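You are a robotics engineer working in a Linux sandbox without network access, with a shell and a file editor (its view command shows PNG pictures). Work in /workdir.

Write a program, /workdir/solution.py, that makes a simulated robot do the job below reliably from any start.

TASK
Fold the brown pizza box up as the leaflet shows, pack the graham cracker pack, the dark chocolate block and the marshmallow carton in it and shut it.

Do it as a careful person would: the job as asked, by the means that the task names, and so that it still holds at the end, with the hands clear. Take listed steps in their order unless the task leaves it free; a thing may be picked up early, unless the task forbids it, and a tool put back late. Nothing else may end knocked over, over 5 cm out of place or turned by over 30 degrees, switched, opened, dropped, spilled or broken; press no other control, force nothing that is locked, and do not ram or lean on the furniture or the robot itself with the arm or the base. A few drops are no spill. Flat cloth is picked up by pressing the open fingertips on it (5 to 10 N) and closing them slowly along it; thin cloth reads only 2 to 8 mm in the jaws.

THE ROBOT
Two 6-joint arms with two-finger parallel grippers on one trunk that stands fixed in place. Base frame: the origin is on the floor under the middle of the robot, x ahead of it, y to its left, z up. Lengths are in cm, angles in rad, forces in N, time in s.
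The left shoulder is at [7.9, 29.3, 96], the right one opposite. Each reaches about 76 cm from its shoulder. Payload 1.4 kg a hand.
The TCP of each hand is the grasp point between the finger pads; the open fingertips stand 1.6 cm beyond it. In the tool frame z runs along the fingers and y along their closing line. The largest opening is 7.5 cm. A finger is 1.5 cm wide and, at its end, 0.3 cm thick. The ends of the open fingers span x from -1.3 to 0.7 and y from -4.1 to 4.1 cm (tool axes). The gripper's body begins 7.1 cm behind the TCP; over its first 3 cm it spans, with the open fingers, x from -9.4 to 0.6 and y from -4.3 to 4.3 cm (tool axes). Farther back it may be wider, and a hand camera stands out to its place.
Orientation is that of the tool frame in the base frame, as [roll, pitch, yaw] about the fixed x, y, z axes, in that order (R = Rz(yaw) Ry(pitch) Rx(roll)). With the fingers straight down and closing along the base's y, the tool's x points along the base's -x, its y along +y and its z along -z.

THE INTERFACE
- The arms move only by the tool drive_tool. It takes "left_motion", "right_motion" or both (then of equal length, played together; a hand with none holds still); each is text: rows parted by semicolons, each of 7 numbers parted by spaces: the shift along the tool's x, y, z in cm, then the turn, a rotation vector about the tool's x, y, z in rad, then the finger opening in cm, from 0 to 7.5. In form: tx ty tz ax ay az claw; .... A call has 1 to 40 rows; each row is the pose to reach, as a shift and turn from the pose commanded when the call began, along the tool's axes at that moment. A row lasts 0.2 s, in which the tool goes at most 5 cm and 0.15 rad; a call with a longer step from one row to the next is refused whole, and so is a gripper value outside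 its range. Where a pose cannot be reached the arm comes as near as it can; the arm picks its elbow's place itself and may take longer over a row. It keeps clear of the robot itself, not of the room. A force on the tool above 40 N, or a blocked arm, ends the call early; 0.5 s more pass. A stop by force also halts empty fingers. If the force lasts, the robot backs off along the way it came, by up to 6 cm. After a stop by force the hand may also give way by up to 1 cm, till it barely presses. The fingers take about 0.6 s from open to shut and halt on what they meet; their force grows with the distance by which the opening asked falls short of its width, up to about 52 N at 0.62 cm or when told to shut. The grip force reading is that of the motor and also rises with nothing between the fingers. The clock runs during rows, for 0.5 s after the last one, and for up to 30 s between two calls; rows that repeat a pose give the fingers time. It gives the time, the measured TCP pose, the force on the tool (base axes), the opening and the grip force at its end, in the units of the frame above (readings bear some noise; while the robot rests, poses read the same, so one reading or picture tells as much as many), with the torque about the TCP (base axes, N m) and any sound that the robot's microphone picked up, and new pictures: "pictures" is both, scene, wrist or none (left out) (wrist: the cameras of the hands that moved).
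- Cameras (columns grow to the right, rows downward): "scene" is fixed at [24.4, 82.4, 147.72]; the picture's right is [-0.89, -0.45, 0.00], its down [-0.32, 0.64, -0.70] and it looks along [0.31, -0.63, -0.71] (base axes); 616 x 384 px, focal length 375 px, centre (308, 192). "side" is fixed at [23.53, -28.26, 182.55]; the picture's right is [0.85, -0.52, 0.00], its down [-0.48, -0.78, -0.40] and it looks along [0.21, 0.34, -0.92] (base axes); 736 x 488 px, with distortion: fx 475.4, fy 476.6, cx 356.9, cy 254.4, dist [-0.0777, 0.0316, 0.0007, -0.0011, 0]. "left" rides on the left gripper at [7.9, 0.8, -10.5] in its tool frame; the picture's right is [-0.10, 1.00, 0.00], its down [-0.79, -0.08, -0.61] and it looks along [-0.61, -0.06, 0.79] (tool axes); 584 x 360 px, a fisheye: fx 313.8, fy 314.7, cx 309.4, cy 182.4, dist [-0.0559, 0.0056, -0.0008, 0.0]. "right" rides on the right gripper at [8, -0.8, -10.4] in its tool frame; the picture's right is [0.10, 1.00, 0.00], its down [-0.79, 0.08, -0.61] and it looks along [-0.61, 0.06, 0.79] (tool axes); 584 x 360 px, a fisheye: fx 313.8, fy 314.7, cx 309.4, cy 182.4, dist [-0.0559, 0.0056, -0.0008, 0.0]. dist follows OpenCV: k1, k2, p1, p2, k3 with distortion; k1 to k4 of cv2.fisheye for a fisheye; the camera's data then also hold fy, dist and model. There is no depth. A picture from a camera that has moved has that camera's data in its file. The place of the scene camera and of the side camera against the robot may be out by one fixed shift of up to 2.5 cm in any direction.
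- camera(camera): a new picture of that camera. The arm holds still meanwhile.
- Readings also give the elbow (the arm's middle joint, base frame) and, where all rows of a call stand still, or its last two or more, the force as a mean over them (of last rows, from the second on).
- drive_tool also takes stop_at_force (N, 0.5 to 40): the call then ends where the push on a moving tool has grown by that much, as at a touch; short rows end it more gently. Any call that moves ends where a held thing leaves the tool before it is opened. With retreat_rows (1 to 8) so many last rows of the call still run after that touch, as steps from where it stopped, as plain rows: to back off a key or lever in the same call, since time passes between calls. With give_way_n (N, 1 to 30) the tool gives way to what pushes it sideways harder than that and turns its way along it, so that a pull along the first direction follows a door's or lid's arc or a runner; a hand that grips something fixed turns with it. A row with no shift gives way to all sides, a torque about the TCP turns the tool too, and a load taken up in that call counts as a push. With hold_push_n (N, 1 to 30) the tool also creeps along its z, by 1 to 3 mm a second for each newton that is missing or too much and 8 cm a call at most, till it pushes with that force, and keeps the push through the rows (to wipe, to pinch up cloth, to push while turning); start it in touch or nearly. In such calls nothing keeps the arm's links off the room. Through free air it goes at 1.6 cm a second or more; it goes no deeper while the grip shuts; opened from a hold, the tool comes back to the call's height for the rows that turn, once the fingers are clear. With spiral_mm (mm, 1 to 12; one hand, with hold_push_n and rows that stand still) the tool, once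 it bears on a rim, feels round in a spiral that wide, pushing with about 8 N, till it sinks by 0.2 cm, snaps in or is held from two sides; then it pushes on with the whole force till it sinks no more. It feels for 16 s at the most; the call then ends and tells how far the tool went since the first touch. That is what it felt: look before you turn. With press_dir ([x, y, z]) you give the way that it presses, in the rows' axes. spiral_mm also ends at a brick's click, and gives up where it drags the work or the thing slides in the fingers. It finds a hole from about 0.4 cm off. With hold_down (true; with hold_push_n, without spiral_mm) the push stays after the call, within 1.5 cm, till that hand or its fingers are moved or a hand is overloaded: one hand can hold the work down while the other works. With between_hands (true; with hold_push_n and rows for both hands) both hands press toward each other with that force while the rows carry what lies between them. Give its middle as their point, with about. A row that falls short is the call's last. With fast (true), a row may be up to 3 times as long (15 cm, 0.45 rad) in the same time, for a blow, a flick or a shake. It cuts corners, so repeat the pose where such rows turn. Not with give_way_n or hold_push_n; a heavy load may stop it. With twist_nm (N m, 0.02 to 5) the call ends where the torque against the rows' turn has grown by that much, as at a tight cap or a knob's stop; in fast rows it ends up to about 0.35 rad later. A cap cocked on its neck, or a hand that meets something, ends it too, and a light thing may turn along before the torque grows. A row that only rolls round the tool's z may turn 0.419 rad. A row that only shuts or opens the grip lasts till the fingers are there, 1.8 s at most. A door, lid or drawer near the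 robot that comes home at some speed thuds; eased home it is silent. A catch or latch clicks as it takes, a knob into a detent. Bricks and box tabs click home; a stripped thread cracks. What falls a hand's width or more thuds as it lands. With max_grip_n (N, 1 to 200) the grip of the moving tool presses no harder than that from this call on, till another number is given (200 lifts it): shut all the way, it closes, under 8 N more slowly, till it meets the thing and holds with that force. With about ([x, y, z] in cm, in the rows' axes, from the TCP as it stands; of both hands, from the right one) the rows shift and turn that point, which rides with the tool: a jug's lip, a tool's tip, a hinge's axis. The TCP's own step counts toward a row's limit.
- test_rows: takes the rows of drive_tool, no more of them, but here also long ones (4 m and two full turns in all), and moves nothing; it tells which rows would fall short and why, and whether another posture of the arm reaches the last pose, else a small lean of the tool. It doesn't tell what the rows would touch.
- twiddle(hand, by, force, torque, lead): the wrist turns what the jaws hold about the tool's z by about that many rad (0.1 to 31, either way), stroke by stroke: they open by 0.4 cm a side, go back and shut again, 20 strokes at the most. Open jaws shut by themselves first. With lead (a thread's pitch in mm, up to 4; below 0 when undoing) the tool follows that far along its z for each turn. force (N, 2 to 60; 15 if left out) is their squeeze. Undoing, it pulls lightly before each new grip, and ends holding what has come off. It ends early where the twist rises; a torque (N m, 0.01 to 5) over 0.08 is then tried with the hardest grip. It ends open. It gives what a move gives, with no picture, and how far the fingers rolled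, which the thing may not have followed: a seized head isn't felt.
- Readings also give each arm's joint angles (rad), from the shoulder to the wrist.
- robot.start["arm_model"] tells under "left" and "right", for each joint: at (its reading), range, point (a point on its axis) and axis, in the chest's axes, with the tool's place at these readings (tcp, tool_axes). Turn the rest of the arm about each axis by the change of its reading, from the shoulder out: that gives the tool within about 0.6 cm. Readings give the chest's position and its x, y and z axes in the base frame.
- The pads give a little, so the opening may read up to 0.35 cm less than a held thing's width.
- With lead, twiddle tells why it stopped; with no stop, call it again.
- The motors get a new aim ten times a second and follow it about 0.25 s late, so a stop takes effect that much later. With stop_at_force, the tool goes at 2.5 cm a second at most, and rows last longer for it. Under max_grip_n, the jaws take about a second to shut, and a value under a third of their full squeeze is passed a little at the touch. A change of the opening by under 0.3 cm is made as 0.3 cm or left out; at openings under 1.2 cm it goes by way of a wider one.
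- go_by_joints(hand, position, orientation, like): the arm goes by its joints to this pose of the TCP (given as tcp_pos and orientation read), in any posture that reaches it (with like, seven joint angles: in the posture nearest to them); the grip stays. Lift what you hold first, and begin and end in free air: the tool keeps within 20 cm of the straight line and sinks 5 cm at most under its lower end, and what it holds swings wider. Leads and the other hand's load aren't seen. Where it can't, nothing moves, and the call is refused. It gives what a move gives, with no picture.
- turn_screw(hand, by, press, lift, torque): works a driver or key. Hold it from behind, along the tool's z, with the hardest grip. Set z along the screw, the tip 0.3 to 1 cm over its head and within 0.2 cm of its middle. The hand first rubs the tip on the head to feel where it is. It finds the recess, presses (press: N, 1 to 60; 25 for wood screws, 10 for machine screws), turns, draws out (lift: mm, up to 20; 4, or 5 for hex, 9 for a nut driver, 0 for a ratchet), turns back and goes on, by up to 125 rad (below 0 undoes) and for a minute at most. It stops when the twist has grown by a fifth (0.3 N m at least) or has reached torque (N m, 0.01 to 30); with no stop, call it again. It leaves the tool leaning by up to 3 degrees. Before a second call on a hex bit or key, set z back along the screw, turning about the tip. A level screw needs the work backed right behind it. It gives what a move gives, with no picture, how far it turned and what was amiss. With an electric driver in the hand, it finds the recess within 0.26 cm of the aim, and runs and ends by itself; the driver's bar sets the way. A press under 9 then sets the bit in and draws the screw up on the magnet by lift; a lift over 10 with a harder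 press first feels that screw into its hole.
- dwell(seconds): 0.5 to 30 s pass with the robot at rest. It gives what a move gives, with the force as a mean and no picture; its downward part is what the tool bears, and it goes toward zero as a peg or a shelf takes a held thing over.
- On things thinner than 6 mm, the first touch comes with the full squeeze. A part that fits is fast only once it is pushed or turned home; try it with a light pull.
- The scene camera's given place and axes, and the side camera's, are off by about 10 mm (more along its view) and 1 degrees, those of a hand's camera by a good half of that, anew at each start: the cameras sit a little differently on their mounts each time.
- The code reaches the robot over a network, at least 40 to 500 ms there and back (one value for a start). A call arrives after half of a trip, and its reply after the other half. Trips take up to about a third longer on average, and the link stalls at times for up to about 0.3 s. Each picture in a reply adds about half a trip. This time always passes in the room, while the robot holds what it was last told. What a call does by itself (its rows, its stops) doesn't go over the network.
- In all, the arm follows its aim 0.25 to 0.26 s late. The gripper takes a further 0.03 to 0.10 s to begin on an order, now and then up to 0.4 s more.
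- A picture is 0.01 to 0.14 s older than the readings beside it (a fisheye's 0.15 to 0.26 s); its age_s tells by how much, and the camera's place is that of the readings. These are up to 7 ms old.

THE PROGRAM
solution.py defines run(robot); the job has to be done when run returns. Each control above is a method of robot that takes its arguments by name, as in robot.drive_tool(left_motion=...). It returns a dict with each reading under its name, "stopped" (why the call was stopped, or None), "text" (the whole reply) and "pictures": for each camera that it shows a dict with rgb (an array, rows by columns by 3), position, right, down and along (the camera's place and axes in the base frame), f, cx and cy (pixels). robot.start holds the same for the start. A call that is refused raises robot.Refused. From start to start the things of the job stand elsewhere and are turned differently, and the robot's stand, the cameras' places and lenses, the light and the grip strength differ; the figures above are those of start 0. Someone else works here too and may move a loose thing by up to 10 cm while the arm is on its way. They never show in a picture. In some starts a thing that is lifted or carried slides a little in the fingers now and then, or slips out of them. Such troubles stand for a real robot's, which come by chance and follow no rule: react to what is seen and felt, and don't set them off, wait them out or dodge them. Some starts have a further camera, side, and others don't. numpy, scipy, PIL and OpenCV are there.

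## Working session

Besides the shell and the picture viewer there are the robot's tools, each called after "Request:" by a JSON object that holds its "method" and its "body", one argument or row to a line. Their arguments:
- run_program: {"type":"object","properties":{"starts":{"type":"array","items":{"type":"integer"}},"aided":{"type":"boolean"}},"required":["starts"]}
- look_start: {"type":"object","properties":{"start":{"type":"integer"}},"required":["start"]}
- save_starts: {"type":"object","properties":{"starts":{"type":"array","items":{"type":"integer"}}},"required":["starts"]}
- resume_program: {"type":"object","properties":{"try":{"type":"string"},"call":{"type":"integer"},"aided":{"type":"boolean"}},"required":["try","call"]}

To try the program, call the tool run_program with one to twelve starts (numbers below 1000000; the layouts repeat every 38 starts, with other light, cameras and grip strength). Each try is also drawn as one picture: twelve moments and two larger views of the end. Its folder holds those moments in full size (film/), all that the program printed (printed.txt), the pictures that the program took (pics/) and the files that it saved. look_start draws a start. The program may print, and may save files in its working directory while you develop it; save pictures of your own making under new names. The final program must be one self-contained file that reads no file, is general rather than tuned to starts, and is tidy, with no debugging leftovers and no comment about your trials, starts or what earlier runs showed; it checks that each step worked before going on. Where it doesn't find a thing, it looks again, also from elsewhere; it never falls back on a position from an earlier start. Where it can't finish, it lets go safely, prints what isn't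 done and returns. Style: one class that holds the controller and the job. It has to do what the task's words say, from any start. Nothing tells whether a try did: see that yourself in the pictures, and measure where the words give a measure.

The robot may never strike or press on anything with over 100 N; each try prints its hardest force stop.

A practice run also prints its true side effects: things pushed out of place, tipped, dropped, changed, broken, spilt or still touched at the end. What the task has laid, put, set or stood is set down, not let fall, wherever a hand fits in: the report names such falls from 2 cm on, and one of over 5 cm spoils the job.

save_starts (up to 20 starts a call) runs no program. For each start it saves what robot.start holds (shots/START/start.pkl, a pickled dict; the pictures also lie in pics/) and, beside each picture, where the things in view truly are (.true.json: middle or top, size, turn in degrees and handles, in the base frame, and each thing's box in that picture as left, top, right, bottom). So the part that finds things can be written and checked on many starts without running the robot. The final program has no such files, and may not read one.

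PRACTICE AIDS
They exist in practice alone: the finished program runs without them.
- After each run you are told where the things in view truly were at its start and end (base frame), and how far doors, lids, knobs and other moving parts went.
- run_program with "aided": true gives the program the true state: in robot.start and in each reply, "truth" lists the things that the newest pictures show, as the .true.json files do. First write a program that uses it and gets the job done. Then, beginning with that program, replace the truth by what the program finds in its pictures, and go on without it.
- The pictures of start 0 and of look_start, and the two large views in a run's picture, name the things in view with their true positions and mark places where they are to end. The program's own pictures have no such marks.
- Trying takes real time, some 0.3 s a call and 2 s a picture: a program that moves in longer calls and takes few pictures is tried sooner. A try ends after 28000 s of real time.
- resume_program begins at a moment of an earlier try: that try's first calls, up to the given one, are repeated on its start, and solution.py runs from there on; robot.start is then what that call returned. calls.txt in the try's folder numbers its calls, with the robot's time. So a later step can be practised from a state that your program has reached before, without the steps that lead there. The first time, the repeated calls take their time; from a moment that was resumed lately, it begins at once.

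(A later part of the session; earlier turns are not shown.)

View /workdir/view/b.png

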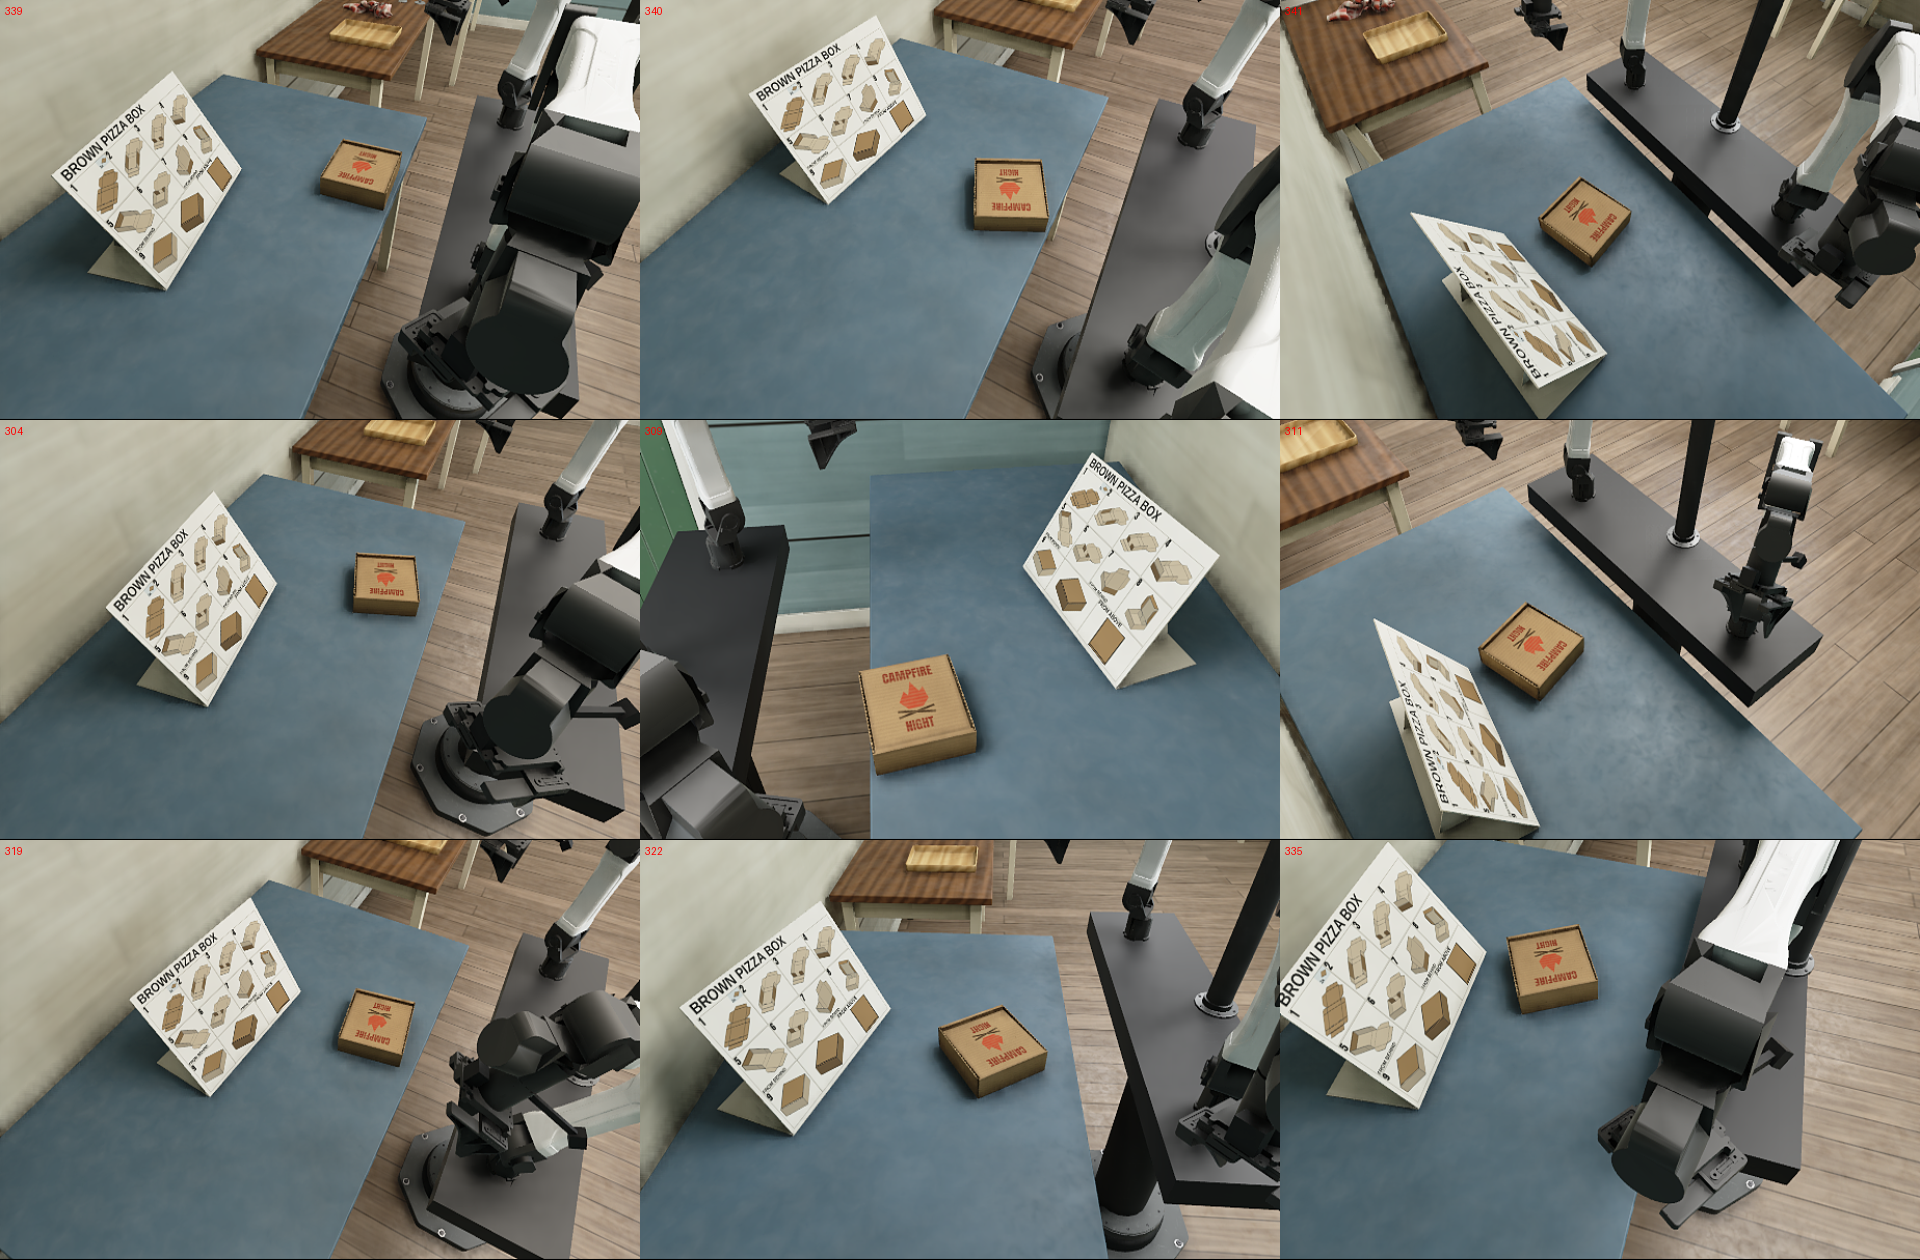

